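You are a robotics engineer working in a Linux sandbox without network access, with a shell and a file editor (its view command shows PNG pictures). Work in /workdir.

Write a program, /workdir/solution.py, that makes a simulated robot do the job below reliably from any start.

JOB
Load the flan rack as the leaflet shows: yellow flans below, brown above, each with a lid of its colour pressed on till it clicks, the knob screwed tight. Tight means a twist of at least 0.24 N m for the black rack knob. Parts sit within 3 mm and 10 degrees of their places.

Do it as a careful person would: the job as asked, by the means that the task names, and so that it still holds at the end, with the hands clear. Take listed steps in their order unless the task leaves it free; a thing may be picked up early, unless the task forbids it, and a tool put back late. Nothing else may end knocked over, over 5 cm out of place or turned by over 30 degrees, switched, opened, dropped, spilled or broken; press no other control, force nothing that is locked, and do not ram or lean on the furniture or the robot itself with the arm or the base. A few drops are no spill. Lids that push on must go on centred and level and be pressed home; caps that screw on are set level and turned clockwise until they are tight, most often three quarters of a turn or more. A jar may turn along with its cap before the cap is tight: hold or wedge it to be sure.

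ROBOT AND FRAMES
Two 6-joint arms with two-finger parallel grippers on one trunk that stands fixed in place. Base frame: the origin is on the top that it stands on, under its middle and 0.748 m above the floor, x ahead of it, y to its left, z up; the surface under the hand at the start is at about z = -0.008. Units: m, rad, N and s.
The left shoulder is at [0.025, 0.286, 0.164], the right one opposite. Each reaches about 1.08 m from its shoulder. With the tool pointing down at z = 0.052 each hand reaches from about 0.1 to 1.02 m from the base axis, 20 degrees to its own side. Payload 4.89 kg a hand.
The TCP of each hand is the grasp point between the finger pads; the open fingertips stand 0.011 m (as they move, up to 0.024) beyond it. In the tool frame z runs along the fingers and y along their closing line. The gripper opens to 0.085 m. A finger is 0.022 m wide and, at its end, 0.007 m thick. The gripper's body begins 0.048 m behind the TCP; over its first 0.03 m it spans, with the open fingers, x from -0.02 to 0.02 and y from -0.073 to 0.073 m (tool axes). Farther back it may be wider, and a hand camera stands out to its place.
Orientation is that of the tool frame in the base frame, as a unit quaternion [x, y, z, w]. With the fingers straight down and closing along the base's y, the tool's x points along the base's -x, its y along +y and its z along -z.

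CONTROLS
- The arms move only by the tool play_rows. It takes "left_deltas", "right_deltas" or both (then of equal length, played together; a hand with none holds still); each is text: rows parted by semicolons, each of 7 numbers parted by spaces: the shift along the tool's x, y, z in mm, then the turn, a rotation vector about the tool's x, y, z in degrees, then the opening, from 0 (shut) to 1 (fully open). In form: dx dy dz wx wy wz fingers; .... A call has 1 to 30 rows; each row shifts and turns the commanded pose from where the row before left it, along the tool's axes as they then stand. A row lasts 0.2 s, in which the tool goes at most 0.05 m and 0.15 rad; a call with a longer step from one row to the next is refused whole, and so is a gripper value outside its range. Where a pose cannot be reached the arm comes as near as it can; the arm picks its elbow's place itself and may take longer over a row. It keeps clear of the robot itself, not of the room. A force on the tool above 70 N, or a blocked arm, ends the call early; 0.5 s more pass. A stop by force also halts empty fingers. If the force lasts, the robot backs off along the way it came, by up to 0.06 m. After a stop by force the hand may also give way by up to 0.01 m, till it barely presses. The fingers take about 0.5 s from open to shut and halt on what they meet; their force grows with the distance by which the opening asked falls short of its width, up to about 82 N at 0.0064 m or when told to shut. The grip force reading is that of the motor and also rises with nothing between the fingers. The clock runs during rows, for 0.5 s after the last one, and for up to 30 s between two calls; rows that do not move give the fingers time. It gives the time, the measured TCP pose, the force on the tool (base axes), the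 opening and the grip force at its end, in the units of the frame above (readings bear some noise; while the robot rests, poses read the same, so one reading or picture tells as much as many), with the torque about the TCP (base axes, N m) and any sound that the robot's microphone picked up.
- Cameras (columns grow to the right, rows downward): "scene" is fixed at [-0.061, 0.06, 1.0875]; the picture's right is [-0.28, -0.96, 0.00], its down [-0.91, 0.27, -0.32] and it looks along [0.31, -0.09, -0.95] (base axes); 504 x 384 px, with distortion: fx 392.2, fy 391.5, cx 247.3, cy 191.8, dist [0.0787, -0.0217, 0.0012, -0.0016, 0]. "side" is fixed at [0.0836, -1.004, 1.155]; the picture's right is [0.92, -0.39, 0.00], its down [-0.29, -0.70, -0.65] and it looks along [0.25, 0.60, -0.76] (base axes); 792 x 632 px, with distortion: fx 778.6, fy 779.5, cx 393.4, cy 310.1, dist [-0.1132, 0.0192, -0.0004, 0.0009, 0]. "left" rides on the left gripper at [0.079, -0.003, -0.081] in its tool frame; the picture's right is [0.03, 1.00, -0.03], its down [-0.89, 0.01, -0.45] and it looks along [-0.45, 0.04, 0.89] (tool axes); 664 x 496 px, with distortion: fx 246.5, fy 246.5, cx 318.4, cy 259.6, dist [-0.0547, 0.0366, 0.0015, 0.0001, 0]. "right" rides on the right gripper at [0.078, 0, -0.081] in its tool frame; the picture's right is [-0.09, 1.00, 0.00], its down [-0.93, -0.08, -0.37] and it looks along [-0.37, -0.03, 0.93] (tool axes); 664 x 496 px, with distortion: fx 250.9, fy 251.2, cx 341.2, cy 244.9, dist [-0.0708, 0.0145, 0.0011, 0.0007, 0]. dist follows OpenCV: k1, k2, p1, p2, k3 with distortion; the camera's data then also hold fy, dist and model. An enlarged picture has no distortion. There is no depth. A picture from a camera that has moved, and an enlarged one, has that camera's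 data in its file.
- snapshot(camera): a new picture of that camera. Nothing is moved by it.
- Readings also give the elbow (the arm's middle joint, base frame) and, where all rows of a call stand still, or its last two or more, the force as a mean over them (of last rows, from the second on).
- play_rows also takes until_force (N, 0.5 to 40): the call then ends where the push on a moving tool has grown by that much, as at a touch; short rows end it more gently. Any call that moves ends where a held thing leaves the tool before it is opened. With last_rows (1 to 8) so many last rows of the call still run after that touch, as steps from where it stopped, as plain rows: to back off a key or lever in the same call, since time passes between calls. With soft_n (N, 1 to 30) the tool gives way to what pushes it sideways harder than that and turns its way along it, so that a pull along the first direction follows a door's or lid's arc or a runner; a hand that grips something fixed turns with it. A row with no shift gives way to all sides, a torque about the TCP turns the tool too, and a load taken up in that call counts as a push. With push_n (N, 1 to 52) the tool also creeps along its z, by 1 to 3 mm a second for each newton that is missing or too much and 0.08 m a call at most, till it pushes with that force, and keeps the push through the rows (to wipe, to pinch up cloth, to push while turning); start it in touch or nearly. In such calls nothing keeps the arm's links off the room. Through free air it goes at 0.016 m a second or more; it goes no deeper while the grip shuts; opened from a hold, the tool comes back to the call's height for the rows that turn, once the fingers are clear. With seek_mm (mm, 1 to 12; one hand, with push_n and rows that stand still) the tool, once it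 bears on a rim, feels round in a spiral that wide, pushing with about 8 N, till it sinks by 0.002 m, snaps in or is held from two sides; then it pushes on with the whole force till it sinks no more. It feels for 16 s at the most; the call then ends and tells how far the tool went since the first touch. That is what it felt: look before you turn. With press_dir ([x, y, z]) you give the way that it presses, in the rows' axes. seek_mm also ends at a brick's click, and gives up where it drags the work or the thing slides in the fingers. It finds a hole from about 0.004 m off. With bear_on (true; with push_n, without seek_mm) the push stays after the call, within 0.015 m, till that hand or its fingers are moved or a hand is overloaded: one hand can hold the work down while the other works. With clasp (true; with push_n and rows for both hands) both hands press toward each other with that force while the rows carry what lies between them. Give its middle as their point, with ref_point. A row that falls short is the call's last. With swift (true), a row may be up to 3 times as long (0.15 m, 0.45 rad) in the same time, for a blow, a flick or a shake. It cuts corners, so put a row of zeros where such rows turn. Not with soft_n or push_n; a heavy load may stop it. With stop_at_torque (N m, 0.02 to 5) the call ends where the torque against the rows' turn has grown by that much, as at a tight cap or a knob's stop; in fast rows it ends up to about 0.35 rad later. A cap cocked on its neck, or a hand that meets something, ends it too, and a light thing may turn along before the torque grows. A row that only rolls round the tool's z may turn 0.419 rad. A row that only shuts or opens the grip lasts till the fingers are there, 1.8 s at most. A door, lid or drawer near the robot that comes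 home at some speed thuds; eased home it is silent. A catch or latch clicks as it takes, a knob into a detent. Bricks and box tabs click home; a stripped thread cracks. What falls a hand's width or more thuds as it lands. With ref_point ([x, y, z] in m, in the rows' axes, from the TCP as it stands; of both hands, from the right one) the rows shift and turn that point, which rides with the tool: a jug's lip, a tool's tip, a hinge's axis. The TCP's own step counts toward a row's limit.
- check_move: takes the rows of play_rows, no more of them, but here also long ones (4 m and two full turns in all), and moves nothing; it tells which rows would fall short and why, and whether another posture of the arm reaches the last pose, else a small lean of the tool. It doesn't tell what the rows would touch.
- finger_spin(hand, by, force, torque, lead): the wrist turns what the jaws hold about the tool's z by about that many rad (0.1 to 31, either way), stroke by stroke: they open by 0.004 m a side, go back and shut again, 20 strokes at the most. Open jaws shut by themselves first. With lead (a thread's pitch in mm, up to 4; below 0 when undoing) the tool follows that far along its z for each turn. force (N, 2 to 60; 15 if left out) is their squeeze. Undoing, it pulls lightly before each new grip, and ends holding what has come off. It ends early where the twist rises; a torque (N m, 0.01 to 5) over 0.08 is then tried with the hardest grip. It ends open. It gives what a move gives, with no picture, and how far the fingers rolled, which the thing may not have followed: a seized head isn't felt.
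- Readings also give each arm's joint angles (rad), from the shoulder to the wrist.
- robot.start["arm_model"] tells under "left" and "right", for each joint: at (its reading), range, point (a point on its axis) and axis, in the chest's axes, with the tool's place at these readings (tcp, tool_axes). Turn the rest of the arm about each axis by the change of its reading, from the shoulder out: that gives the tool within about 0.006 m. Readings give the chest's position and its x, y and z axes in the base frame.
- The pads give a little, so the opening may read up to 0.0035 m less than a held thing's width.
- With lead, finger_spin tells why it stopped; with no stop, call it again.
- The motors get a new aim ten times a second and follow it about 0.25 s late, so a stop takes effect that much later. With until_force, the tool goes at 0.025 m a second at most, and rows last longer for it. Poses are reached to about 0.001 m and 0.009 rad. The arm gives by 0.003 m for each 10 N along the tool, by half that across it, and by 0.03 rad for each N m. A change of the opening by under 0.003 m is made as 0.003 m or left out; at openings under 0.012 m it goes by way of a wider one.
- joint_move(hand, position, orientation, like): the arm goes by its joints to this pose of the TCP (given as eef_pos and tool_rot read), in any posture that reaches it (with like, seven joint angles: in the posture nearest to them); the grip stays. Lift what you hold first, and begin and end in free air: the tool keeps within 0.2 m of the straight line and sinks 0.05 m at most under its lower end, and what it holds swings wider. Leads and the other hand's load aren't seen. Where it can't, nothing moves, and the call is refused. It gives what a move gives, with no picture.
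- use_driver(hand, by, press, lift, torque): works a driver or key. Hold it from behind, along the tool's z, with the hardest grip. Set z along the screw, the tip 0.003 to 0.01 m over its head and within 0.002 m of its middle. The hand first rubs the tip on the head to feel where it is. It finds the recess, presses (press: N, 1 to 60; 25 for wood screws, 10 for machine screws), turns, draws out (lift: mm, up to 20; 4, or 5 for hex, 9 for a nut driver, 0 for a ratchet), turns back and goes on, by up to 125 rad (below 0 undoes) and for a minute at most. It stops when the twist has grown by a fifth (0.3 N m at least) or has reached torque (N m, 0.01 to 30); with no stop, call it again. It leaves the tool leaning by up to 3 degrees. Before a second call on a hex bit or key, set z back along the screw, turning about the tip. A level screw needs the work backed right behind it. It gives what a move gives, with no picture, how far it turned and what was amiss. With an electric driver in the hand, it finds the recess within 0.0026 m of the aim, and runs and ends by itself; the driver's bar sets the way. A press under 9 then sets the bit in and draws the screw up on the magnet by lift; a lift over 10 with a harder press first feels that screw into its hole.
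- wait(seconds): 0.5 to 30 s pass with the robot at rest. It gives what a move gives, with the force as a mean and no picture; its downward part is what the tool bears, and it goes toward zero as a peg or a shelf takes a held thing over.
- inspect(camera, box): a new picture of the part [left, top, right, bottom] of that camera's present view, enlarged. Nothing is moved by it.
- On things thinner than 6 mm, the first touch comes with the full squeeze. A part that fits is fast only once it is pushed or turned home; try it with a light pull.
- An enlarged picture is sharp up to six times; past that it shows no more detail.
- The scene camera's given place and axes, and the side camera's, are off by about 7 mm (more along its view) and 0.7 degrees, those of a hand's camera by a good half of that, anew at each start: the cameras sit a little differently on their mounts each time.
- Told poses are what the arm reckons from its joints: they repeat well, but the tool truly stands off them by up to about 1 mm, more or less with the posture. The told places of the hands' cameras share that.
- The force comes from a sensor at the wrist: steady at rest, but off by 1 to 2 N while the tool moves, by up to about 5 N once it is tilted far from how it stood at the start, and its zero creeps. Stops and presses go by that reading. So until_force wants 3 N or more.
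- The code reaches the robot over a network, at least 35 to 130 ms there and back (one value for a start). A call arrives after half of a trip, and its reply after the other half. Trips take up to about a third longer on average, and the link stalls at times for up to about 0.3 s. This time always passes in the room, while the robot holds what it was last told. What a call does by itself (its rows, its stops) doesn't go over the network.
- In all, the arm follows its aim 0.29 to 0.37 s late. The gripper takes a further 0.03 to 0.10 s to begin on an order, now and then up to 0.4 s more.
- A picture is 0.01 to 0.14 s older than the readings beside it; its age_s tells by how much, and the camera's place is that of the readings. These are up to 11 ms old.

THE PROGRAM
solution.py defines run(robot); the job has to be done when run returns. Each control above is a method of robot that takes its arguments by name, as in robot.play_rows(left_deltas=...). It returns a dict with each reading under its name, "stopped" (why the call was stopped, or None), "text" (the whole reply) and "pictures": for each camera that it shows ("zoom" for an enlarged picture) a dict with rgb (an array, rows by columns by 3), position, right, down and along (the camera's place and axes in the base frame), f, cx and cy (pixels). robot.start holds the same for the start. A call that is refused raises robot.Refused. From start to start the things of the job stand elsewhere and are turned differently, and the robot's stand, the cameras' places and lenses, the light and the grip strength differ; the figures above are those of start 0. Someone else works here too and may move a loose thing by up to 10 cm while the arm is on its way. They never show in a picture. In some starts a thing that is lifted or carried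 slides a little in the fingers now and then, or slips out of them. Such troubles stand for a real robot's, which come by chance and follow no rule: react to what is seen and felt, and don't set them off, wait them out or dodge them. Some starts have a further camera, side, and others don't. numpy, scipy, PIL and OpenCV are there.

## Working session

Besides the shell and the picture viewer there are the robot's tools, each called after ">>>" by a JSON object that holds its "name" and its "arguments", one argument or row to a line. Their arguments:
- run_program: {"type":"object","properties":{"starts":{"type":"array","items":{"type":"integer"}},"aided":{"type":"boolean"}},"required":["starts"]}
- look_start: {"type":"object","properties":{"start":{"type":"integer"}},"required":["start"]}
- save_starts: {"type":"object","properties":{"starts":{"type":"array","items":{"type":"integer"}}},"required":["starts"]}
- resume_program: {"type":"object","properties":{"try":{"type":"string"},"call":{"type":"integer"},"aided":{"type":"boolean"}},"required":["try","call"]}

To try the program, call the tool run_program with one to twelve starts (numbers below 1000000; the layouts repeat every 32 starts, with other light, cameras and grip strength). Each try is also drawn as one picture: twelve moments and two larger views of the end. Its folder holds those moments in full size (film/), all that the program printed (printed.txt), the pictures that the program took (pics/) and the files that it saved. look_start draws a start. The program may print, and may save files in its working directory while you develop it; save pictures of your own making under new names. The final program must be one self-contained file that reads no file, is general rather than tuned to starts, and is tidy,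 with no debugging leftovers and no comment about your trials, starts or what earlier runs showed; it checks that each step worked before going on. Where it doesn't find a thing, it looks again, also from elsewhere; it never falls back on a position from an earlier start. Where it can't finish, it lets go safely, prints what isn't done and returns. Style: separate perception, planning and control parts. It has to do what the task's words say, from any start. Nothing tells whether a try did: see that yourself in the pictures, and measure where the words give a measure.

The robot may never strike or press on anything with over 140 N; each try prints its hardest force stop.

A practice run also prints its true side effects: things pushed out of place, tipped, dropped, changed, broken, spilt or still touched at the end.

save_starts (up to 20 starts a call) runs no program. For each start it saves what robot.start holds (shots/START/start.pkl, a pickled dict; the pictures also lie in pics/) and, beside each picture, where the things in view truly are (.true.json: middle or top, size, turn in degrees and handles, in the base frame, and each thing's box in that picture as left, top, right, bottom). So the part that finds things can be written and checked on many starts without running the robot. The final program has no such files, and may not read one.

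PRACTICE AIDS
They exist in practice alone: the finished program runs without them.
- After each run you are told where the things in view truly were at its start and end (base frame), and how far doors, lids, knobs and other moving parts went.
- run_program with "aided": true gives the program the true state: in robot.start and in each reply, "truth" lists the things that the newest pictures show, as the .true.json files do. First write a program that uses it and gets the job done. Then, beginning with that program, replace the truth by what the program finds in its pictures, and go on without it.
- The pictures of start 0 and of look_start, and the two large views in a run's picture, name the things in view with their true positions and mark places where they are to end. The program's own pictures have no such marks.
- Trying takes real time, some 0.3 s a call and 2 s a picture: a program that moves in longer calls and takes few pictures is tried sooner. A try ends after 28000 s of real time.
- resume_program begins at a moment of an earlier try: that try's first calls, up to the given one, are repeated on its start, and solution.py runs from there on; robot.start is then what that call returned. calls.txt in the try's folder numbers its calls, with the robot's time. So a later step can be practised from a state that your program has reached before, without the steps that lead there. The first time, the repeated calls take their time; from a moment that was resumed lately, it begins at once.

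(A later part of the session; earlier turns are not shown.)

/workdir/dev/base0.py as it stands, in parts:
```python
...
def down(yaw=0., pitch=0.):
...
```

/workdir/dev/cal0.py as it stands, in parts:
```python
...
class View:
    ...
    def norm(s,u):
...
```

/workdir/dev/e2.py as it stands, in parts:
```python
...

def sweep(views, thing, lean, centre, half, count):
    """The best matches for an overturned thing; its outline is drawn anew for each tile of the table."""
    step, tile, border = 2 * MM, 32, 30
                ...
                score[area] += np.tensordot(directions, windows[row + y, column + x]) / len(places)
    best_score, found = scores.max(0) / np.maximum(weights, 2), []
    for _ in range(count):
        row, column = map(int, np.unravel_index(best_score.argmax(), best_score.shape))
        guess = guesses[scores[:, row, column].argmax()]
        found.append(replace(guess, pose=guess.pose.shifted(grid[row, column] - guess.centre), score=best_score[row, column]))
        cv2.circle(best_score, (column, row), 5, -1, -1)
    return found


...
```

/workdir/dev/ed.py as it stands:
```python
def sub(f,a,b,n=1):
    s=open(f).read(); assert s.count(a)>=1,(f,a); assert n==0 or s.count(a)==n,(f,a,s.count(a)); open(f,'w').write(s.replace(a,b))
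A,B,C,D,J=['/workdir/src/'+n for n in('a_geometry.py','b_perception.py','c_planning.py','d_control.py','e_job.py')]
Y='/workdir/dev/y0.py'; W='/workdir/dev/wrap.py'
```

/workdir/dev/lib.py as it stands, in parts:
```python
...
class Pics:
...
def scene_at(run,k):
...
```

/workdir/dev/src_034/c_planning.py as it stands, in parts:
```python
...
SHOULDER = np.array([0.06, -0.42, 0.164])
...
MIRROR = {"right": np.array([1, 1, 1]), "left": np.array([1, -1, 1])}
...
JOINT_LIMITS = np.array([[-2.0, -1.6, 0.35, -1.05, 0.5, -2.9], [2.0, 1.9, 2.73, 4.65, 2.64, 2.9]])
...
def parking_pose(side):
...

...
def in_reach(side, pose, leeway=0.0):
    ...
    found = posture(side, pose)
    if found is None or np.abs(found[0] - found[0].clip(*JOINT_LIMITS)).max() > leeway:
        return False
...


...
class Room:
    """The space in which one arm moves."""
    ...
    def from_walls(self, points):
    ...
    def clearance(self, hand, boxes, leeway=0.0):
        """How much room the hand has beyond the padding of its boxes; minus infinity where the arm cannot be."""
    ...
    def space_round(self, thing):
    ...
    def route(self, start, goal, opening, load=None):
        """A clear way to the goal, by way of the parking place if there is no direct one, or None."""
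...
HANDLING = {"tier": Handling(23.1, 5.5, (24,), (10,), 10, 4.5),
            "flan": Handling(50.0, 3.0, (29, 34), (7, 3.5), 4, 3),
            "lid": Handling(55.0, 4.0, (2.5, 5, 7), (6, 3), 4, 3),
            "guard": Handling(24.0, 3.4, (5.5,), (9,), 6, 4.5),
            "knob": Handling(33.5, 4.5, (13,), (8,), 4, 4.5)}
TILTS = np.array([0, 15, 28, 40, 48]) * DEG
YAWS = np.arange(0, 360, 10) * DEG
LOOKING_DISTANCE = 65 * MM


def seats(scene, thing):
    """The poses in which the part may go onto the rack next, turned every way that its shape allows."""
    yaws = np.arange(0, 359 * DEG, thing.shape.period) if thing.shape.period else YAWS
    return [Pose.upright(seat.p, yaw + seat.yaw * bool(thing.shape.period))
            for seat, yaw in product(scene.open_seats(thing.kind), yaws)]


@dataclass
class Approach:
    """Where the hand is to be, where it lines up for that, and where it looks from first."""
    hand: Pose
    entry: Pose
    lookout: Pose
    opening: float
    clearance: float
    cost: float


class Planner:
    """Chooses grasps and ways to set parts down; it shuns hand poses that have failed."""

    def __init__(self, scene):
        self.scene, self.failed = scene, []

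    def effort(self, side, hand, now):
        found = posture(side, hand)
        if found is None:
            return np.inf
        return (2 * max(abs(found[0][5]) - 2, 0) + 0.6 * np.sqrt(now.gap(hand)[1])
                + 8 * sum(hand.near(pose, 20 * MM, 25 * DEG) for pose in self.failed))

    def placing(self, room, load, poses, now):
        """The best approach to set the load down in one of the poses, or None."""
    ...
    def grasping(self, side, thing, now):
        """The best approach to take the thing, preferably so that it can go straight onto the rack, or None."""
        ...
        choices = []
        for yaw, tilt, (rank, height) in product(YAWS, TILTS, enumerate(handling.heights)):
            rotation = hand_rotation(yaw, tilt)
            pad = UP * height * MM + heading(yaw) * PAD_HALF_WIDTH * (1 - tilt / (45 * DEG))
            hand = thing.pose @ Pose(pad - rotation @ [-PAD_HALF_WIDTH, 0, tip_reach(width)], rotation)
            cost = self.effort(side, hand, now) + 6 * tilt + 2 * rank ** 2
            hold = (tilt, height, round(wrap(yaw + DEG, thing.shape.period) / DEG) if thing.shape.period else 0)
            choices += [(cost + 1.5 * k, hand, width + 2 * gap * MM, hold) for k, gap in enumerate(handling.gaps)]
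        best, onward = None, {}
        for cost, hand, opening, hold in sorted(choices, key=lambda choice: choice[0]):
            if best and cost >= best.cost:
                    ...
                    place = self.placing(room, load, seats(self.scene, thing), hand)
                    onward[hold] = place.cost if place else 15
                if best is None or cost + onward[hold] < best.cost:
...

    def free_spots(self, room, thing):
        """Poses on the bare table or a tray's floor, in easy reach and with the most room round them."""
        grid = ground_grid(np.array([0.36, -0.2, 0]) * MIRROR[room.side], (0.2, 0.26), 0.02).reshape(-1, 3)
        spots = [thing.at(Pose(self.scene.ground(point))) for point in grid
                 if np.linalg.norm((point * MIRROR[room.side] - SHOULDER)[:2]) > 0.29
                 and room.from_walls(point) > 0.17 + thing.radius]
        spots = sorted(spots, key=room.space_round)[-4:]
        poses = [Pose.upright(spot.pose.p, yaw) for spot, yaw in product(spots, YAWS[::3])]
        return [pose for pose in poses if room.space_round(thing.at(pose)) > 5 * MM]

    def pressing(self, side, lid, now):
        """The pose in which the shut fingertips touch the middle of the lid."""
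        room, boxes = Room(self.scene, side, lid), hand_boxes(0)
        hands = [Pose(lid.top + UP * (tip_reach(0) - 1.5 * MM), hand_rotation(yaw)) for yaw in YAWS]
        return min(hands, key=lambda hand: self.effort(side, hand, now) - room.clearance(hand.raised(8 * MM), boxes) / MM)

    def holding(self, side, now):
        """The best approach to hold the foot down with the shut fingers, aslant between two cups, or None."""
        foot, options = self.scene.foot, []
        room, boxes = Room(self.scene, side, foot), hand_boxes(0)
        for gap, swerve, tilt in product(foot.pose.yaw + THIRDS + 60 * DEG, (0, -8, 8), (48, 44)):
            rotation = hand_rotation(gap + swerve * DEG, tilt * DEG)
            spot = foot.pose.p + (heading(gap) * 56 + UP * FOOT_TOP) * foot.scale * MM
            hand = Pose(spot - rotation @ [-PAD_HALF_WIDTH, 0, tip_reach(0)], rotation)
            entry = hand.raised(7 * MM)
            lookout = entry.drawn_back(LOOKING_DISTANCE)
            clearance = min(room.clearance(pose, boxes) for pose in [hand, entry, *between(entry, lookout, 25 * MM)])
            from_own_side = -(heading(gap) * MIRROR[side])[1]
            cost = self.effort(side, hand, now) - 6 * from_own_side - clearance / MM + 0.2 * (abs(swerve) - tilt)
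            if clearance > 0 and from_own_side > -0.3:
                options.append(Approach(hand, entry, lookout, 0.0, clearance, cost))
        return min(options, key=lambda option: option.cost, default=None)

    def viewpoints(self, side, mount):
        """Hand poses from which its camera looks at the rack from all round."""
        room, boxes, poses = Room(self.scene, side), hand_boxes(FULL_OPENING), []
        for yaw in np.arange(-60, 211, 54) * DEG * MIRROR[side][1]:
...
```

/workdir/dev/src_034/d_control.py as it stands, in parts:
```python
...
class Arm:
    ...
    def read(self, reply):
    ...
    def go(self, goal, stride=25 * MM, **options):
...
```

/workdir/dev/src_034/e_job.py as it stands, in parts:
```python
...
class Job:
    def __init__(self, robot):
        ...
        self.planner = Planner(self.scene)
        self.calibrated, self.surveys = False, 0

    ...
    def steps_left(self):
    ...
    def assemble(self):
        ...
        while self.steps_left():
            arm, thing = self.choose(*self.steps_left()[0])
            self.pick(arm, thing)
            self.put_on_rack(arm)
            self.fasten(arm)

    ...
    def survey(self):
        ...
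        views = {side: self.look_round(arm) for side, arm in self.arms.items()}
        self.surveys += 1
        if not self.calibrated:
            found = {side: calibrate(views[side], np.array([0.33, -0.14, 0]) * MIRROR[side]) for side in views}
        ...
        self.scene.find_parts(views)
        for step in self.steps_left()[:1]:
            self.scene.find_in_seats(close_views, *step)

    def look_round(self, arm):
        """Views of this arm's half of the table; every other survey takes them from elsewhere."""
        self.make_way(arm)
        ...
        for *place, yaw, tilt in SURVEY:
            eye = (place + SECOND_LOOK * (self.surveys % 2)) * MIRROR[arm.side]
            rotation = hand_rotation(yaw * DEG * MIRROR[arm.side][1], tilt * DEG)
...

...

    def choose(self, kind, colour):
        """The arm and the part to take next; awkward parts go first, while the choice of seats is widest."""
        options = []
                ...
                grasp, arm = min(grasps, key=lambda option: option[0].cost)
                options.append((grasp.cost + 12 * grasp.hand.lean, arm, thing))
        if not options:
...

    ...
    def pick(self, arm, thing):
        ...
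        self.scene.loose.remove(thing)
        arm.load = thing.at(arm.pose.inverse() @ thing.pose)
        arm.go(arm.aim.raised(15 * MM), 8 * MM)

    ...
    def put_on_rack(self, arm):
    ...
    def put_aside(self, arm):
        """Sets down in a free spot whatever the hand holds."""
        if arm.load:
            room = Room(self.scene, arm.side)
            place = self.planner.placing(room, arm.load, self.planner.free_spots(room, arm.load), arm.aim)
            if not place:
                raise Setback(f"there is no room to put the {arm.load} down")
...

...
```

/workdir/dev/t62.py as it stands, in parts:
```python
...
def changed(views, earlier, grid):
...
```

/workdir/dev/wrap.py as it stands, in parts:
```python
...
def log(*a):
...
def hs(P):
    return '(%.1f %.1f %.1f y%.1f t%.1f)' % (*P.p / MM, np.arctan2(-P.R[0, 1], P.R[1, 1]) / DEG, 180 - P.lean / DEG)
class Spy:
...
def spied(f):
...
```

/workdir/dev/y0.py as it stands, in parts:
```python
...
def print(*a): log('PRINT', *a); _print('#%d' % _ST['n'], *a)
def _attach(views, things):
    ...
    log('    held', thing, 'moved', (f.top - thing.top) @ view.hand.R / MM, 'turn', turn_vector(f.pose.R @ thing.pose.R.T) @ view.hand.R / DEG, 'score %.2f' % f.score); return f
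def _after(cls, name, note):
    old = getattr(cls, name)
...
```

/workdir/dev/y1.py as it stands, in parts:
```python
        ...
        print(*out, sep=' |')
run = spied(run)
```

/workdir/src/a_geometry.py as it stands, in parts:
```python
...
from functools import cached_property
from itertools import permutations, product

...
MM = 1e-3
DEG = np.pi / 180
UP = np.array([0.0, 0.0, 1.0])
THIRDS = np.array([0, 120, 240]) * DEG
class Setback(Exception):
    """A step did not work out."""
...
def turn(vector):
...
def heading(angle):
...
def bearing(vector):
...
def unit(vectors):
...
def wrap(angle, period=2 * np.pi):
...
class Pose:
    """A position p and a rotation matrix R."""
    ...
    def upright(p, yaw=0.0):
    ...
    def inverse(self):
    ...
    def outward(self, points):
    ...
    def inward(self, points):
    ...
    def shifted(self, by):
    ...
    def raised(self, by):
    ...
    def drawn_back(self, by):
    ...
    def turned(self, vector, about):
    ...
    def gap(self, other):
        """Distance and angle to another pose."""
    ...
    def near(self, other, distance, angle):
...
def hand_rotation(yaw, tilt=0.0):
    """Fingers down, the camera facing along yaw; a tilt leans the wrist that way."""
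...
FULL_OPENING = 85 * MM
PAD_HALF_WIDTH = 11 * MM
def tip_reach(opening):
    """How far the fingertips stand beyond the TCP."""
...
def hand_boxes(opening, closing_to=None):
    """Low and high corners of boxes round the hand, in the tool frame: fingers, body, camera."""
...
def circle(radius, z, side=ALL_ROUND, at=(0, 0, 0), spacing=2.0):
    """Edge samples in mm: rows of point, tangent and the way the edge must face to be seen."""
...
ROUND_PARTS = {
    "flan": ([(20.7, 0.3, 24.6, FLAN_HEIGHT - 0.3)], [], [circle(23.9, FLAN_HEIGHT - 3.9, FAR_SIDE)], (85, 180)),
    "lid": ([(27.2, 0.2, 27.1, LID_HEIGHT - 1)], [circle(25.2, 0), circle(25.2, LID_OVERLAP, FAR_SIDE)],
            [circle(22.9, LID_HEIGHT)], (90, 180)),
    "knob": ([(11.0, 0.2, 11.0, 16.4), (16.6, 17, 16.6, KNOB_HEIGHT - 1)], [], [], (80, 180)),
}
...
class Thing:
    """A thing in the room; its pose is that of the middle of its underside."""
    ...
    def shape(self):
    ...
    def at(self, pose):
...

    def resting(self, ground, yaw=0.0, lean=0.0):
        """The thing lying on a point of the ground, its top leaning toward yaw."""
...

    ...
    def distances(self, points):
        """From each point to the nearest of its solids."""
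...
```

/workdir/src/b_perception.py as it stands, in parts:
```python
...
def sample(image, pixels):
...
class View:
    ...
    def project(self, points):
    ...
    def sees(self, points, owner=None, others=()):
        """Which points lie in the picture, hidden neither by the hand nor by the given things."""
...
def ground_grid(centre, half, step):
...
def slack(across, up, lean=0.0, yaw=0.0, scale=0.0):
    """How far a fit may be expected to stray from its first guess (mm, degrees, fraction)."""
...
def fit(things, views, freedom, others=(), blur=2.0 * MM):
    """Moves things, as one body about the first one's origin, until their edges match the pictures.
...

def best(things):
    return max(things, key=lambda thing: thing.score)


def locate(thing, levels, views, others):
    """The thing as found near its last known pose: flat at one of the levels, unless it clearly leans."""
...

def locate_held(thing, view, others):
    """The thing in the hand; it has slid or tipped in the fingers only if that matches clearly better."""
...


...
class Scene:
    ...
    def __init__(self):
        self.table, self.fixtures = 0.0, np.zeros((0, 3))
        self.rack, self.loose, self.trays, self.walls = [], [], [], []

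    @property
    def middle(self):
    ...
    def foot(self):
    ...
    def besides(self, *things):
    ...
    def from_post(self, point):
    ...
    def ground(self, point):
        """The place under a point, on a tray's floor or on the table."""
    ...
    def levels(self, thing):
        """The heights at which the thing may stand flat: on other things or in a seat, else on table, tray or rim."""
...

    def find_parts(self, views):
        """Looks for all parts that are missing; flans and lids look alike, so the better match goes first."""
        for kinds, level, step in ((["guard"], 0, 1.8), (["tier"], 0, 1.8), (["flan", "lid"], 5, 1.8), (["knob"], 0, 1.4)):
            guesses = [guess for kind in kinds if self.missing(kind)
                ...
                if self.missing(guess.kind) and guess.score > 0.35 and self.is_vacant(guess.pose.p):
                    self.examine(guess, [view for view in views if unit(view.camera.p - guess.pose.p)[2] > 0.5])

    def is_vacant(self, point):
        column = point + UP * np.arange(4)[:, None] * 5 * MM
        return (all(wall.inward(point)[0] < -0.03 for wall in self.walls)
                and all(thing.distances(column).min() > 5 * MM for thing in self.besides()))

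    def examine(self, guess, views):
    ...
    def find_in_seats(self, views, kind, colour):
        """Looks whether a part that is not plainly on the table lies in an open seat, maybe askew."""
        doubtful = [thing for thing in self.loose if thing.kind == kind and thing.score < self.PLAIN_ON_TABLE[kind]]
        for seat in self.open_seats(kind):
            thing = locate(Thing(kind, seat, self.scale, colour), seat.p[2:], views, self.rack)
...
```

View /workdir/dev/m.png

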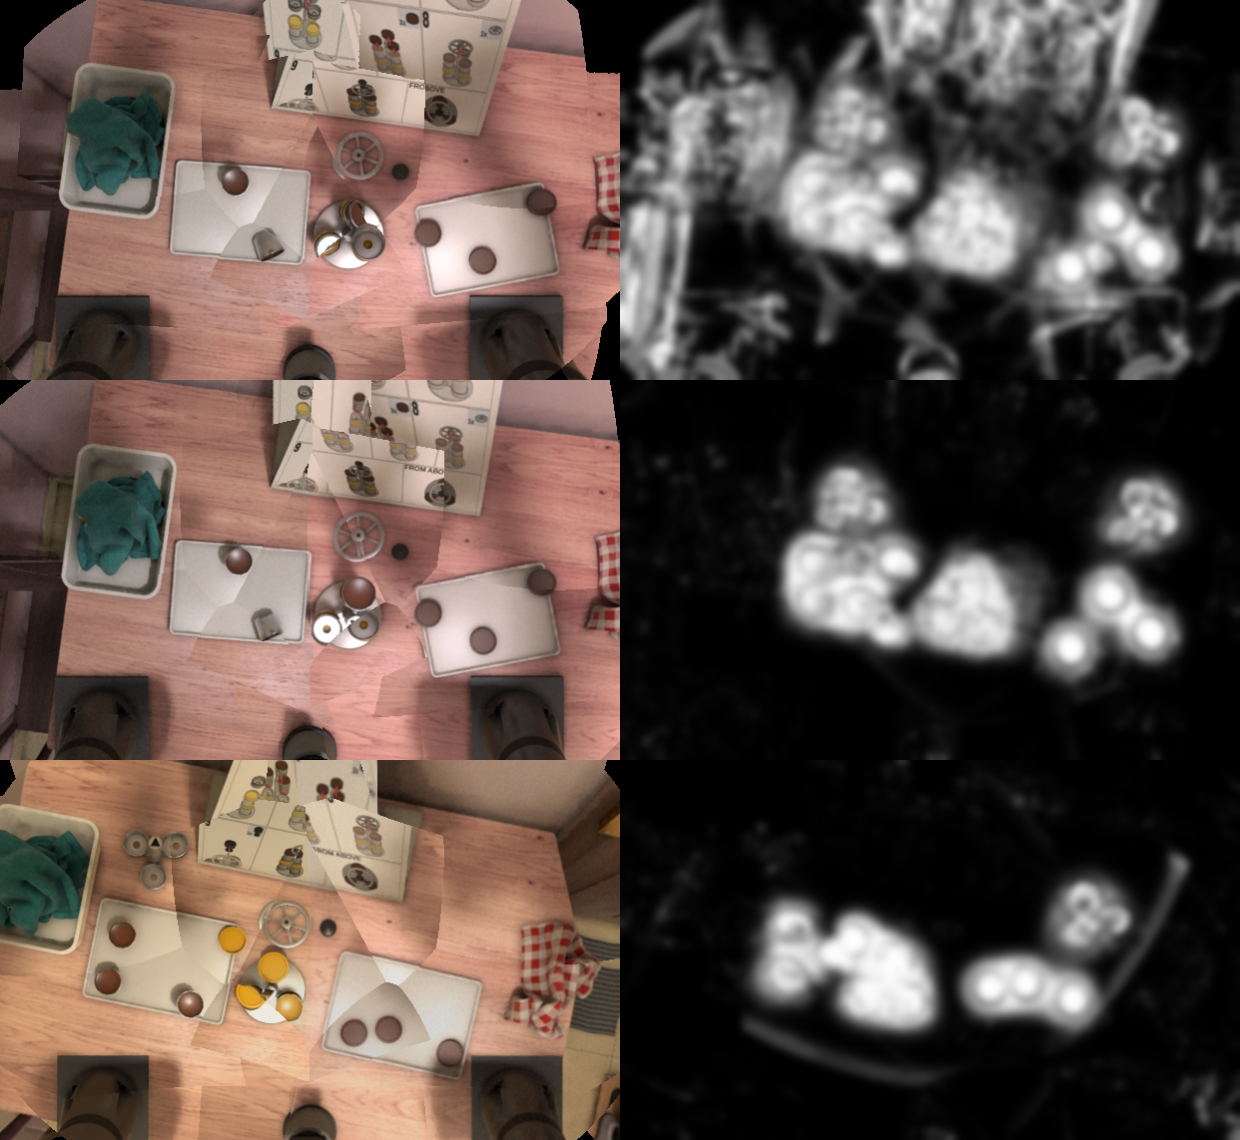

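```bash
cd /workdir/dev && export OMP_NUM_THREADS=1 OPENBLAS_NUM_THREADS=1 && cat > e3.py <<'E'
from ed import *
sub(B,'''def sweep(views, thing, lean, centre, half, count):
    """The best matches for an overturned thing; its outline is drawn anew for each tile of the table."""''','''def sweep(views, thing, lean, centre, half):
    """Yields matches for an overturned thing, the best first; its outline is drawn anew for each tile of the table."""''')
sub(B,'''    best_score, found = scores.max(0) / np.maximum(weights, 2), []
    for _ in range(count):
        row, column = map(int, np.unravel_index(best_score.argmax(), best_score.shape))
        guess = guesses[scores[:, row, column].argmax()]
        found.append(replace(guess, pose=guess.pose.shifted(grid[row, column] - guess.centre), score=best_score[row, column]))
        cv2.circle(best_score, (column, row), 5, -1, -1)
    return found
''','''    score = scores.max(0) / np.maximum(weights, 2)
    while score.max() > 0.2:
        row, column = map(int, np.unravel_index(score.argmax(), score.shape))
        guess = guesses[scores[:, row, column].argmax()]
        yield guess.at(guess.pose.shifted(grid[row, column] - guess.centre))
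        cv2.circle(score, (column, row), 4, -1, -1)


def changed_places(views, earlier_views, grid):
    """The points of a level grid at which the views differ from earlier ones taken from the same places."""
    total, count = np.zeros((2, *grid.shape[:2]), np.float32)
    for now, then in zip(views, earlier_views):
        seen = now.sees(grid) & then.sees(grid) & (unit(now.camera.p - grid)[..., 2] > 0.5)
        change = sample(now.tones, now.project(grid)) - sample(then.tones, then.project(grid))
        change = cv2.GaussianBlur(change, (0, 0), 2) - cv2.GaussianBlur(change, (0, 0), 15)
        total += seen * np.minimum((change ** 2).sum(2) / 0.2 ** 2, 1)
        count += seen
    return grid[cv2.GaussianBlur(total / np.maximum(count, 2), (0, 0), 4) > 0.25]
''')
sub(A,"from itertools import permutations, product","from itertools import islice, permutations, product")
sub(B,'''        self.rack, self.loose, self.trays, self.walls = [], [], [], []
''','''        self.rack, self.loose, self.trays, self.walls = [], [], [], []
        self.first_views, self.first_places, self.likely_places = [], [], None
''')
sub(B,'''    def find_parts(self, views):
        """Looks for all parts that are missing; flans and lids look alike, so the better match goes first."""
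''','''    def doubtful(self, kind):
        """The loose parts of a kind that were not plainly seen, the weakest last."""
        things = [thing for thing in self.loose if thing.kind == kind and thing.score < self.PLAIN_ON_TABLE[kind]]
        return sorted(things, key=lambda thing: -thing.score)

    def narrow_search(self, views):
        """Seen from the same places as at first, parts are only where they were or where something has changed."""
        self.likely_places = None
        if self.first_views and views[0].camera.near(self.first_views[0].camera, 10 * MM, 3 * DEG):
            grid = ground_grid(self.middle + UP * 20 * MM, self.HALF_SIZE, 2 * MM)
            self.likely_places = np.vstack([changed_places(views, self.first_views, grid), *self.first_places])

    def find_parts(self, views):
        """Looks for all parts that are missing; flans and lids look alike, so the better match goes first."""
        self.narrow_search(views)
''')
sub(B,'''                    self.examine(guess, [view for view in views if unit(view.camera.p - guess.pose.p)[2] > 0.5])

    def is_vacant(self, point):
        column = point + UP * np.arange(4)[:, None] * 5 * MM
        return (all(wall.inward(point)[0] < -0.03 for wall in self.walls)
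                and all(thing.distances(column).min() > 5 * MM for thing in self.besides()))
''','''                    self.examine(guess, steep_views(views, guess))
        if not self.first_views:
            self.first_views, self.first_places = views, [thing.centre for thing in self.besides()]

    def is_vacant(self, point, ignored=()):
        """Whether a part that has not been found yet may lie at a point."""
        column = point + UP * np.arange(4)[:, None] * 5 * MM
        return ((self.likely_places is None or np.hypot(*(self.likely_places - point)[:, :2].T).min() < 8 * MM)
                and all(wall.inward(point)[0] < -0.03 for wall in self.walls)
                and all(thing.distances(column).min() > 5 * MM for thing in self.besides(*ignored)))
''')
sub(B,'''        doubtful = [thing for thing in self.loose if thing.kind == kind and thing.score < self.PLAIN_ON_TABLE[kind]]
        for seat''','''        doubtful = self.doubtful(kind)
        for seat''')
sub(B,'''def best(things):''','''def steep_views(views, thing):
    return [view for view in views if unit(view.camera.p - thing.pose.p)[2] > 0.5]


def best(things):''')
E
python e3.py && cat > t63.py <<'E'
from lib import *
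def ts(t): return '%s c(%.0f %.0f %.0f) az%.0f l%.0f b%.1f %.2f'%(t,*t.centre/MM,bearing(t.pose.R[:,2])/DEG,t.pose.lean/DEG,t.bottom/MM,t.score)
for run,k,kind in [('034_start56',2,'flan'),('034_start56',4,'flan')]:
    sc,V=scene_at(run,k); s0,V0=scene_at(run,0); sc.first_views=V0; sc.first_places=[t.centre for t in s0.besides()]
    sc.loose=[]; sc.find_parts(V); print(run,k,[(str(t),round(t.score,2)) for t in sc.loose])
    for lean in (85,180):
      for g in islice((g for g in sweep(V,Thing(kind,Pose(),sc.scale),lean*DEG,sc.middle+UP*4*MM,sc.HALF_SIZE) if sc.is_vacant(sc.ground(g.centre))),6):
        W=steep_views(V,g)
        f,=fit([g],W,slack(4,4,8,10),sc.rack,3*MM)
        print('  ',ts(g),'->',ts(f)[len(kind):],len(W))
E
python t63.py
```

```text
034_start56 2 [('guard', np.float64(0.7)), ('brown lid', np.float64(0.69)), ('brown flan', np.float64(0.74)), ('brown lid', np.float64(0.65)), ('brown lid', np.float64(0.56)), ('knob', np.float64(0.83))]
   flan c(264 84 20) az-150 l85 b-3.8 0.00 ->  c(266 84 20) az-156 l83 b-3.8 0.71 10
   flan c(244 -256 20) az105 l85 b-3.8 0.00 ->  c(245 -254 14) az103 l84 b-10.6 0.33 10
   flan c(272 86 20) az30 l85 b-3.8 0.00 ->  c(265 86 13) az24 l95 b-14.3 0.50 10
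   flan c(270 78 20) az-60 l85 b-3.8 0.00 ->  c(265 86 13) az-58 l96 b-14.5 0.42 10
   flan c(234 -254 20) az75 l85 b-3.8 0.00 ->  c(238 -253 15) az77 l86 b-9.8 0.32 10
   flan c(348 -330 20) az15 l85 b-3.8 0.00 ->  c(351 -331 13) az10 l89 b-12.6 0.29 9
   flan c(270 82 17) az0 l180 b-3.8 0.00 ->  c(269 86 15) az111 l171 b-10.1 0.46 10
   flan c(272 90 17) az0 l180 b-3.8 0.00 ->  c(273 88 13) az55 l164 b-14.2 0.47 10
   flan c(278 80 17) az0 l180 b-3.8 0.00 ->  c(273 88 13) az56 l164 b-14.1 0.47 10
   flan c(326 -40 17) az0 l180 b-3.8 0.00 ->  c(322 -37 20) az-78 l176 b-2.2 0.44 10
   flan c(262 80 17) az0 l180 b-3.8 0.00 ->  c(269 85 14) az108 l170 b-10.5 0.46 10
   flan c(280 92 17) az0 l180 b-3.8 0.00 ->  c(273 88 13) az53 l165 b-14.2 0.48 10
034_start56 4 [('guard', np.float64(0.71)), ('brown lid', np.float64(0.67)), ('brown lid', np.float64(0.65)), ('brown lid', np.float64(0.59)), ('knob', np.float64(0.84))]
   flan c(264 84 20) az-150 l85 b-3.8 0.00 ->  c(266 84 20) az-156 l83 b-4.0 0.71 10
   flan c(272 86 20) az15 l85 b-3.8 0.00 ->  c(265 85 13) az25 l96 b-14.4 0.50 10
   flan c(270 78 20) az-60 l85 b-3.8 0.00 ->  c(265 83 14) az-64 l95 b-12.6 0.42 10
   flan c(322 -38 20) az60 l85 b-3.8 0.00 ->  c(321 -39 23) az48 l88 b-2.5 0.44 10
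   flan c(348 -332 20) az15 l85 b-3.8 0.00 ->  c(350 -338 20) az14 l81 b-4.1 0.27 9
   flan c(244 -254 20) az105 l85 b-3.8 0.00 ->  c(245 -254 12) az104 l85 b-11.9 0.30 10
   flan c(270 82 17) az0 l180 b-3.8 0.00 ->  c(269 85 14) az110 l170 b-10.8 0.46 10
   flan c(276 88 17) az0 l180 b-3.8 0.00 ->  c(273 88 13) az52 l164 b-14.2 0.47 10
   flan c(324 -40 17) az0 l180 b-3.8 0.00 ->  c(323 -39 21) az-121 l176 b-1.8 0.42 10
   flan c(278 80 17) az0 l180 b-3.8 0.00 ->  c(269 85 14) az111 l169 b-11.2 0.47 10
   flan c(262 80 17) az0 l180 b-3.8 0.00 ->  c(269 85 14) az108 l170 b-10.9 0.46 10
   flan c(272 74 17) az0 l180 b-3.8 0.00 ->  c(270 84 15) az109 l158 b-14.1 0.48 10
```

```bash
cd /workdir/dev && export OMP_NUM_THREADS=1 OPENBLAS_NUM_THREADS=1 && cat > e4.py <<'E'
from ed import *
sub(B,'''def locate_held(thing, view, others):''','''def locate_overturned(thing, views, others):
    """The thing as found near its last known pose, on its side or upside down."""
    guesses = [thing.at(thing.pose.shifted(by * 5 * MM)) for by in (0, UP, *heading(THIRDS))]
    found = best(fit([guess], views, slack(4, 3, 8, 8), others, 3 * MM)[0] for guess in guesses)
    return fit([found], views, slack(2, 2, 4, 4), others, 1.5 * MM)[0]


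def locate_held(thing, view, others):''')
sub(A,'''    def resting(self, ground''','''    def flipped(self):
        return self.at(self.pose.turned(self.pose.R[:, 1] * np.pi, self.centre))

    def resting(self, ground''')
open(B,'a').write('''
    def find_overturned(self, views, kind):
        """Looks whether a round part that was not plainly seen lies on its side or upside down."""
        if kind not in ROUND_PARTS or not (self.missing(kind) or self.doubtful(kind)):
            return
        unsure, guesses = [thing for other in ROUND_PARTS for thing in self.doubtful(other)], []
        for lean in ROUND_PARTS[kind][-1]:
            matches = sweep(views, Thing(kind, Pose(), self.scale), lean * DEG, self.middle + UP * 3 * MM, self.HALF_SIZE)
            guesses += islice((guess for guess in matches if self.is_vacant(self.ground(guess.centre), unsure)), 5)
        found = best([Thing(kind, Pose()), *(fit([guess], steep_views(views, guess), slack(4, 4, 8, 10), self.rack, 3 * MM)[0]
                                             for guess in guesses)])
        mistaken = [thing for thing in unsure if np.linalg.norm(thing.centre - found.centre) < 20 * MM]
        if not self.missing(kind) and all(thing.kind != kind for thing in mistaken):
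            mistaken += self.doubtful(kind)[-1:]
        if found.score > max([0.48, *(thing.score for thing in mistaken)]) + 0.04:
            self.loose = [thing for thing in self.loose if thing not in mistaken]
            colours = [thing.colour for thing in self.besides() if thing.kind == kind]
            self.loose.append(replace(found, colour=min("yellow", "brown", key=colours.count) if colours else ""))
''')
E
python e4.py && cat > t64.py <<'E'
from lib import *
import collections
R=collections.defaultdict(list)
for f in sorted(glob.glob('/workdir/runs/'+sys.argv[1]))[int(sys.argv[2])::2]:
    run=f.split('/')[-1]; txt=open(f+'/dev.txt').read(); P=Pics(run)
    for m in re.finditer(r'pic (\d+) \w+ f(\d+)\n(    rack.*\n)?    locate (\w+ )?(lid|flan|knob)',txt):
        v=P[int(m[1])]; t=v.things[-1]
        if t.score>.85: continue
        o=locate_overturned(t.flipped(),[v],v.things[:-1])
        R[str(t),bool(m[3])].append((round(o.score-t.score,2),round(t.score,2),run[9:]+':'+m[1]))
for k,v in sorted(R.items()): print(k,len(v),' '.join('%+.2f/%.2f@%s'%x for x in sorted(v)[::-1][:(20 if k==('yellow lid',False) else 4)]))
E
(timeout 560 python t64.py '034_*' 0 > o0.txt &  timeout 560 python t64.py '034_*' 1 > o1.txt; wait; cat o0.txt o1.txt)
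```

```text
('brown flan', False) 24 +0.20/0.68@52:60 -0.10/0.74@52:65 -0.11/0.70@55:66 -0.13/0.60@52:64
('brown flan', True) 12 +0.08/0.59@52:67 -0.09/0.58@52:62 -0.12/0.64@59:80 -0.15/0.71@44:66
('brown lid', False) 5 -0.32/0.85@59:98 -0.33/0.85@55:81 -0.36/0.83@52:85 -0.39/0.84@44:73
('brown lid', True) 10 -0.21/0.65@44:81 -0.26/0.73@44:86 -0.26/0.66@59:100 -0.31/0.74@52:82
('knob', False) 7 -0.41/0.81@59:109 -0.44/0.82@52:96 -0.46/0.84@44:95 -0.46/0.81@59:108
('knob', True) 4 -0.37/0.80@55:95 -0.42/0.79@44:97 -0.44/0.77@59:111 -0.48/0.78@52:98
('yellow flan', False) 38 -0.01/0.71@55:22 -0.11/0.58@55:21 -0.14/0.78@61:27 -0.14/0.76@59:22
('yellow flan', True) 18 +0.05/0.50@59:29 +0.01/0.54@59:34 -0.05/0.64@36:24 -0.07/0.66@61:54
('yellow lid', False) 24 +0.43/0.38@36:81 +0.43/0.38@36:64 +0.42/0.39@36:98 +0.36/0.49@61:97 +0.36/0.45@36:119 +0.34/0.47@61:130 +0.26/0.56@36:141 +0.26/0.51@61:131 +0.25/0.48@36:99 +0.24/0.65@61:99 +0.21/0.59@36:140 +0.20/0.65@61:101 +0.16/0.68@61:102 +0.15/0.60@36:120 -0.26/0.82@36:59 -0.28/0.84@36:42 -0.29/0.81@36:37 -0.31/0.85@36:36 -0.33/0.85@59:41 -0.34/0.84@61:126
('yellow lid', True) 7 -0.24/0.72@44:51 -0.28/0.78@36:39 -0.29/0.77@36:62 -0.31/0.80@44:46
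('brown flan', False) 44 +0.13/0.26@56:102 +0.06/0.23@56:143 -0.05/0.44@56:198 -0.05/0.44@56:125
('brown flan', True) 17 -0.09/0.62@53:81 -0.11/0.65@60:64 -0.16/0.68@62:64 -0.16/0.68@56:62
('brown lid', False) 3 -0.31/0.83@60:77 -0.33/0.83@49:99 -0.43/0.85@62:81
('brown lid', True) 12 -0.23/0.64@49:102 -0.25/0.68@41:79 -0.28/0.80@60:84 -0.28/0.72@62:79
('knob', False) 9 -0.36/0.84@62:93 -0.38/0.81@49:111 -0.43/0.83@62:92 -0.46/0.83@53:109
('knob', True) 5 -0.34/0.75@41:95 -0.36/0.74@53:112 -0.43/0.82@60:95 -0.47/0.82@49:113
('yellow flan', False) 38 -0.03/0.13@53:32 -0.09/0.75@49:22 -0.10/0.62@49:26 -0.12/0.74@41:26
('yellow flan', True) 18 +0.09/0.54@56:25 +0.06/0.50@60:24 +0.04/0.60@53:24 +0.02/0.53@60:29
('yellow lid', False) 16 -0.00/0.15@49:42 -0.23/0.75@56:47 -0.28/0.79@56:50 -0.30/0.84@53:58 -0.30/0.82@56:43 -0.32/0.84@60:41 -0.32/0.84@49:60 -0.33/0.84@56:38 -0.34/0.85@62:42 -0.34/0.84@49:37 -0.35/0.85@62:46 -0.36/0.76@56:42 -0.38/0.84@56:49 -0.41/0.84@62:41 -0.42/0.84@60:37 -0.43/0.84@62:36
('yellow lid', True) 10 -0.25/0.72@56:45 -0.26/0.77@49:62 -0.27/0.80@56:52 -0.28/0.71@49:67
```

```bash
cd /workdir && grep -n "def locate_overturned\|def find_overturned\|def flipped\|def sweep\|def changed_places\|def narrow_search" src/*.py; grep -n "def follow(self, thing" -A12 src/b_perception.py
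```

```text
src/a_geometry.py:306:    def flipped(self):
src/b_perception.py:193:def sweep(views, thing, lean, centre, half):
src/b_perception.py:216:def changed_places(views, earlier_views, grid):
src/b_perception.py:325:def locate_overturned(thing, views, others):
src/b_perception.py:578:    def narrow_search(self, views):
src/b_perception.py:626:    def find_overturned(self, views, kind):
468:    def follow(self, thing, view, others=(), earlier=()):
469-        """Updates the thing's pose from a new view, and from earlier ones too if it has not moved since."""
470-        others = [*self.besides(thing), *others]
471-        found = locate(replace(thing, scale=self.scale), self.levels(thing), [view], others)
472-        if found.score < self.LEAST_SCORE + (0.14 if found.pose.gap(thing.pose)[0] > 10 * MM else 0):
473-            raise Setback(f"the {thing} is not where it was")
474-        if earlier and found.pose.lean > DEG and found.pose.near(thing.pose, 4 * MM, 5 * DEG):
475-            found, = fit([found], [*earlier, view], slack(2, 2, 3, 2, 0.005), others, 1 * MM)
476-        thing.pose, thing.scale = found.pose, found.scale
477-
478-    def follow_rack(self, views, others=()):
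479-        moved = fit(self.rack, views, slack(2, 0, 0, 2 if self.on_rack("tier") else 0.3), others, 2.5 * MM)
480-        if moved[0].score < 0.27:
```

```bash
cd /workdir/dev && export OMP_NUM_THREADS=1 OPENBLAS_NUM_THREADS=1 && cat > e5.py <<'E'
from ed import *
sub(B,'''    def follow(self, thing, view, others=(), earlier=()):
        """Updates the thing's pose from a new view, and from earlier ones too if it has not moved since."""
        others = [*self.besides(thing), *others]
        found = locate(replace(thing, scale=self.scale), self.levels(thing), [view], others)
        if found.score < self.LEAST_SCORE + (0.14 if found.pose.gap(thing.pose)[0] > 10 * MM else 0):
''','''    def match(self, thing, views, others):
        thing = replace(thing, scale=self.scale)
        if thing.overturned:
            return locate_overturned(thing, views, others)
        return locate(thing, self.levels(thing), views, others)

    def follow(self, thing, view, earlier=()):
        """Updates the thing's pose from a new view, and from earlier ones too if it has not moved since."""
        others = self.besides(thing)
        found = self.match(thing, [view], others)
        if thing.kind in ("lid", "knob") and found.score < 0.75:
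            flipped = self.match(found.flipped(), [view], others)
            if flipped.score > max(found.score + 0.05, 0.55):
                found = flipped
        if found.score < self.LEAST_SCORE + (0.14 if np.linalg.norm(found.centre - thing.centre) > 10 * MM else 0):
''')
sub(C,'''LOOKING_DISTANCE = 65 * MM

''','''LOOKING_DISTANCE = 65 * MM
# The hand's tilts against an overturned part, and what they cost; the last does not allow a quarter turn.
TURNING_TILTS = {70: 10, 90: 9, 110: 10, -70: 10, -90: 9, -110: 10, 144: 10, -126: 10, 180: 20}


def upright_hold(thing, yaw, tilt, height):
    """The hand round a part from its top, the pads reaching down to a height in mm."""
    rotation, width = hand_rotation(yaw, tilt), HANDLING[thing.kind].width * thing.scale * MM
    pad = UP * height * MM + heading(yaw) * PAD_HALF_WIDTH * (1 - tilt / (45 * DEG))
    return thing.pose @ Pose(pad - rotation @ [-PAD_HALF_WIDTH, 0, tip_reach(width)], rotation)


def turning_hold(thing, yaw, tilt):
    """The hand round the widest place of an overturned part, the pads clear of what that lies on."""
    rotation, width = thing.pose.R @ hand_rotation(yaw, tilt), HANDLING[thing.kind].width * thing.scale * MM
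    pad = thing.pose.outward(UP * (thing.height - 6 * MM))
    pad[2] = max(pad[2], thing.bottom + 2.5 * MM + PAD_HALF_WIDTH * np.abs(rotation[2, ::2]).sum()
                 + width / 2 * np.sin(thing.pose.lean) * (thing.pose.lean > 135 * DEG))
    return Pose(pad, rotation).drawn_back(tip_reach(width) - PAD_HALF_WIDTH)


def holds(thing):
    """Yields ways to hold a part: the hand's pose, a cost, and a key shared by holds that set it down alike."""
    period = thing.shape.period
    for yaw, tilt, (rank, height) in product(YAWS, TILTS, enumerate(HANDLING[thing.kind].heights)):
        key = (tilt, height, round(wrap(yaw + DEG, period) / DEG) if period else 0)
        yield upright_hold(thing, yaw, tilt, height), 6 * tilt + 2 * rank ** 2, key
    if thing.overturned:
        for yaw, (tilt, cost) in product(YAWS, TURNING_TILTS.items()):
            yield turning_hold(thing, yaw, tilt * DEG), cost, None

''')
sub(C,'''        for yaw, tilt, (rank, height) in product(YAWS, TILTS, enumerate(handling.heights)):
            rotation = hand_rotation(yaw, tilt)
            pad = UP * height * MM + heading(yaw) * PAD_HALF_WIDTH * (1 - tilt / (45 * DEG))
            hand = thing.pose @ Pose(pad - rotation @ [-PAD_HALF_WIDTH, 0, tip_reach(width)], rotation)
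            cost = self.effort(side, hand, now) + 6 * tilt + 2 * rank ** 2
            hold = (tilt, height, round(wrap(yaw + DEG, thing.shape.period) / DEG) if thing.shape.period else 0)
            choices += [(cost + 1.5 * k, hand, width + 2 * gap * MM, hold) for k, gap in enumerate(handling.gaps)]
        best, onward = None, {}
''','''        for hand, cost, hold in holds(thing):
            slant = abs(hand.R[2, 1]) * thing.overturned
            if slant < 0.35:
                cost += self.effort(side, hand, now) + 10 * slant
                choices += [(cost + 1.5 * k, hand, width + 2 * gap * MM, hold) for k, gap in enumerate(handling.gaps)]
        best, onward = None, {None: self.REGRASP_COST}
''')
sub(C,"place.cost if place else 15","place.cost if place else self.REGRASP_COST")
sub(C,'''it shuns hand poses that have failed."""

''','''it shuns hand poses that have failed."""

    REGRASP_COST = 15

''')
s=open(C).read(); a=s.index('    def free_spots('); b=s.index('    def pressing(')
open(C,'w').write(s[:a]+'''    def free_spots(self, room, thing):
        """Points on the bare table or a tray's floor, in easy reach and well apart, the roomiest first."""
        middle = np.array([0.36, -0.2, 0]) * MIRROR[room.side]
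        points = [self.scene.ground(point) for point in ground_grid(middle, (0.2, 0.26), 0.02).reshape(-1, 3)
                  if np.linalg.norm((point * MIRROR[room.side] - SHOULDER)[:2]) > 0.29
                  and room.from_walls(point) > 0.17 + thing.radius]
        spots = []
        for point in sorted(points, key=lambda p: np.linalg.norm(p - middle) / 30 - room.space_round(thing.at(Pose(p)))):
            if all(np.linalg.norm(point - spot) > 0.05 for spot in spots):
                spots.append(point)
        return spots

    def setting_aside(self, side, load, now):
        """The best approach to set the load down in a free spot, as nearly upright as its hold allows, or None."""
        room, leans = Room(self.scene, side), [0]
        if load.kind in ROUND_PARTS:
            sideways, inverted = ROUND_PARTS[load.kind][-1]
            leans += [sideways, -sideways, inverted]
        spots = self.free_spots(room, load)
        level_jaws = Pose.upright((0, 0, 0), np.pi / 2 - bearing(load.pose.R[1]))

        def is_handy(thing, lean):
            """Whether it lies free and, if on its side, can be taken from its top next."""
            hand = upright_hold(thing, np.pi * (lean > 0), TILTS[-1], HANDLING[thing.kind].heights[0])
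            hands = [hand, hand.drawn_back(LOOKING_DISTANCE)] if lean % 180 else []
            return (room.space_round(thing) > 5 * MM
                    and all(room.clearance(hand, hand_boxes(FULL_OPENING), -0.1) > 6 * MM for hand in hands))

        for lean, first in product(leans, range(0, len(spots), 4)):
            things = [load.resting(spot, yaw, lean * DEG) for spot, yaw in product(spots[first:first + 4], YAWS[::2])]
            place = self.placing(room, load, [thing.pose @ level_jaws for thing in things if is_handy(thing, lean)], now)
            if place:
                return place
        return None

'''+s[b:])
sub(C,'''    if found is None or np.abs(found[0] - found[0].clip(*JOINT_LIMITS)).max() > leeway:''','''    if found is None or max(*JOINT_LIMITS[0] - found[0], *found[0] - JOINT_LIMITS[1]) > leeway:''')
sub(J,'''            room = Room(self.scene, arm.side)
            place = self.planner.placing(room, arm.load, self.planner.free_spots(room, arm.load), arm.aim)
''','''            place = self.planner.setting_aside(arm.side, arm.load, arm.aim)
''')
sub(J,'''            arm, thing = self.choose(*self.steps_left()[0])
            self.pick(arm, thing)
            self.put_on_rack(arm)
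''','''            arm = self.fetch(*self.steps_left()[0])
            self.put_on_rack(arm)
''')
sub(J,'''    def choose(self, kind, colour):
        """The arm and the part to take next; awkward parts go first, while the choice of seats is widest."""''','''    def fetch(self, kind, colour):
        """Takes a part into a hand and returns that arm; an overturned one is stood up a quarter turn at a time."""
        for _ in range(6):
            arm, thing = self.choose(kind, colour)
            self.pick(arm, thing)
            if not thing.overturned:
                return arm
            self.put_aside(arm)
        raise Setback(f"the {thing} cannot be stood up")

    def choose(self, kind, colour):
        """The arm and the part to take next: one astray on the rack, else an awkward one while many seats are open."""''')
sub(J,'''                options.append((grasp.cost + 12 * grasp.hand.lean, arm, thing))''','''                astray = self.scene.from_post(thing.centre) < self.scene.foot.radius
                options.append((grasp.cost + 12 * grasp.hand.lean - 100 * astray, arm, thing))''')
sub(J,"self.calibrated, self.surveys = False, 0","self.calibrated, self.vain_surveys = False, 0")
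sub(J,"        self.surveys += 1\n","        self.vain_surveys += 1\n")
sub(J,"(self.surveys % 2)","(self.vain_surveys % 2)")
sub(J,'''"""Views of this arm's half of the table; every other survey takes them from elsewhere."""''','''"""Views of this arm's half of the table; after a survey that led to nothing, from elsewhere."""''')
sub(J,'''        arm.load = thing.at(arm.pose.inverse() @ thing.pose)
        arm.go(arm.aim.raised(15''','''        arm.load, self.vain_surveys = thing.at(arm.pose.inverse() @ thing.pose), 0
        arm.go(arm.aim.raised(15''')
sub(J,'''        for step in self.steps_left()[:1]:
            self.scene.find_in_seats(close_views, *step)
''','''        for kind, colour in self.steps_left()[:1]:
            self.scene.find_overturned(views, kind)
            self.scene.find_in_seats(close_views, kind, colour)
''')
sub(Y,"def _after(cls","""def ts(t): return '%s c(%.1f %.1f %.1f) az%.0f l%.0f b%.1f s%.2f' % (t, *t.centre / MM, bearing(t.pose.R[:, 2]) / DEG, t.pose.lean / DEG, t.bottom / MM, t.score)
_locate_overturned = locate_overturned
def locate_overturned(thing, views, others):
    f = _locate_overturned(thing, views, others)
    if f.score > .5 or thing.pose.lean < 2.3: _attach(views[-1:], [f])
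    log('    overturned', ts(f), 'moved', (f.centre - thing.centre) / MM); return f
def _after(cls""")
sub(Y,"run = spied(run)","""_after(Scene, 'find_overturned', lambda s, r, v, k: [log('  OVERTURNED', ts(t)) for t in s.loose if t.overturned])
_after(Planner, 'setting_aside', lambda s, g, side, load, now: log('    aside', *([hs(g.hand), ts(load.at(g.hand @ load.pose)), 'cl %.1f' % (g.clearance / MM)] if g else [None]), 'cpu %.0f' % time.process_time()))
run = spied(run)
""")
sub(W,"180 - P.lean / DEG)","(180 - P.lean / DEG) * (1 if P.R[2, 0] > -0.02 else -1))")
E
python e5.py && cat > t65.py <<'E'
from lib import *
def ts(t): return '%s c(%.0f %.0f %.0f) az%.0f l%.0f b%.1f'%(t,*t.centre/MM,bearing(t.pose.R[:,2])/DEG,t.pose.lean/DEG,t.bottom/MM)
def hs(P): return '(%.0f %.0f %.0f y%.0f t%.0f)' % (*P.p / MM, np.arctan2(-P.R[0, 1], P.R[1, 1]) / DEG, (180 - P.lean / DEG) * (1 if P.R[2, 0] > -0.02 else -1))
rng=np.random.default_rng(int(sys.argv[2])); verbose=len(sys.argv)>3
for f in sorted(glob.glob('/workdir/runs/'+sys.argv[1])):
    run=f.split('/')[-1]; sc,V=scene_at(run,0); pl=Planner(sc)
    tier=[t for t in sc.loose if t.kind=='tier'][0]; tier.pose=sc.open_seats('tier')[0]; sc.adopt(tier)
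    for kind,lean in (('lid',180),('flan',85),('knob',180)):
        t=rng.choice([t for t in sc.loose if t.kind==kind]); old=t.pose; t.pose=t.resting(t.pose.p,rng.uniform(0,6.3),lean*DEG).pose
        now={s:parking_pose(s) for s in MIRROR}; out=[]; t0=time.time()
        for k in range(6):
            if not t.overturned: out.append('OK'); break
            G=[(g,s) for s in MIRROR if (t.pose.p*MIRROR[s])[1]<.12 and (g:=pl.grasping(s,t,now[s]))]
            if not G: out.append('NO GRASP'); break
            g,s=min(G,key=lambda o:o[0].cost)
            r1=Room(sc,s).route(now[s],g.lookout,g.opening)
            load=t.at(g.hand.inverse()@t.pose); sc.loose.remove(t)
            p=pl.setting_aside(s,load,g.hand)
            r2=p and Room(sc,s).route(g.hand.raised(.015),p.entry.raised(.02),.055,load)
            sc.loose.append(t)
            out.append('%s%s cl%.0f%s'%(s[0],hs(g.hand) if verbose else hs(g.hand).split()[-1],g.clearance/MM,'' if r1 else ' NOROUTE1'))
            if not p: out.append('NO SPOT'); break
            t.pose=p.hand@load.pose; now[s]=p.hand; out.append('-> '+(hs(p.hand)+ts(t) if verbose else hs(p.hand).split()[-1]+'l%.0f'%(t.pose.lean/DEG))+('' if r2 else ' NOROUTE2')+';')
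        print(run[9:],kind,*out,'%.0fs'%(time.time()-t0)); t.pose=old
E
timeout 500 python t65.py '034_start[34]*' 0 v
```

```text
Traceback (most recent call last):
  File "/workdir/dev/t65.py", line 7, in <module>
    tier=[t for t in sc.loose if t.kind=='tier'][0]; tier.pose=sc.open_seats('tier')[0]; sc.adopt(tier)
                                                               ~~~~~~~~~~~~~^^^^^^^^
  File "/workdir/src/b_perception.py", line 442, in open_seats
    tiers, size = self.on_rack("tier"), self.scale * MM
                                        ^^^^^^^^^^
  File "/workdir/src/b_perception.py", line 411, in scale
    return self.foot.scale
           ^^^^^^^^^
  File "/workdir/src/b_perception.py", line 403, in foot
    return self.rack[0]
           ~~~~~~~~~^^^
IndexError: list index out of range
```

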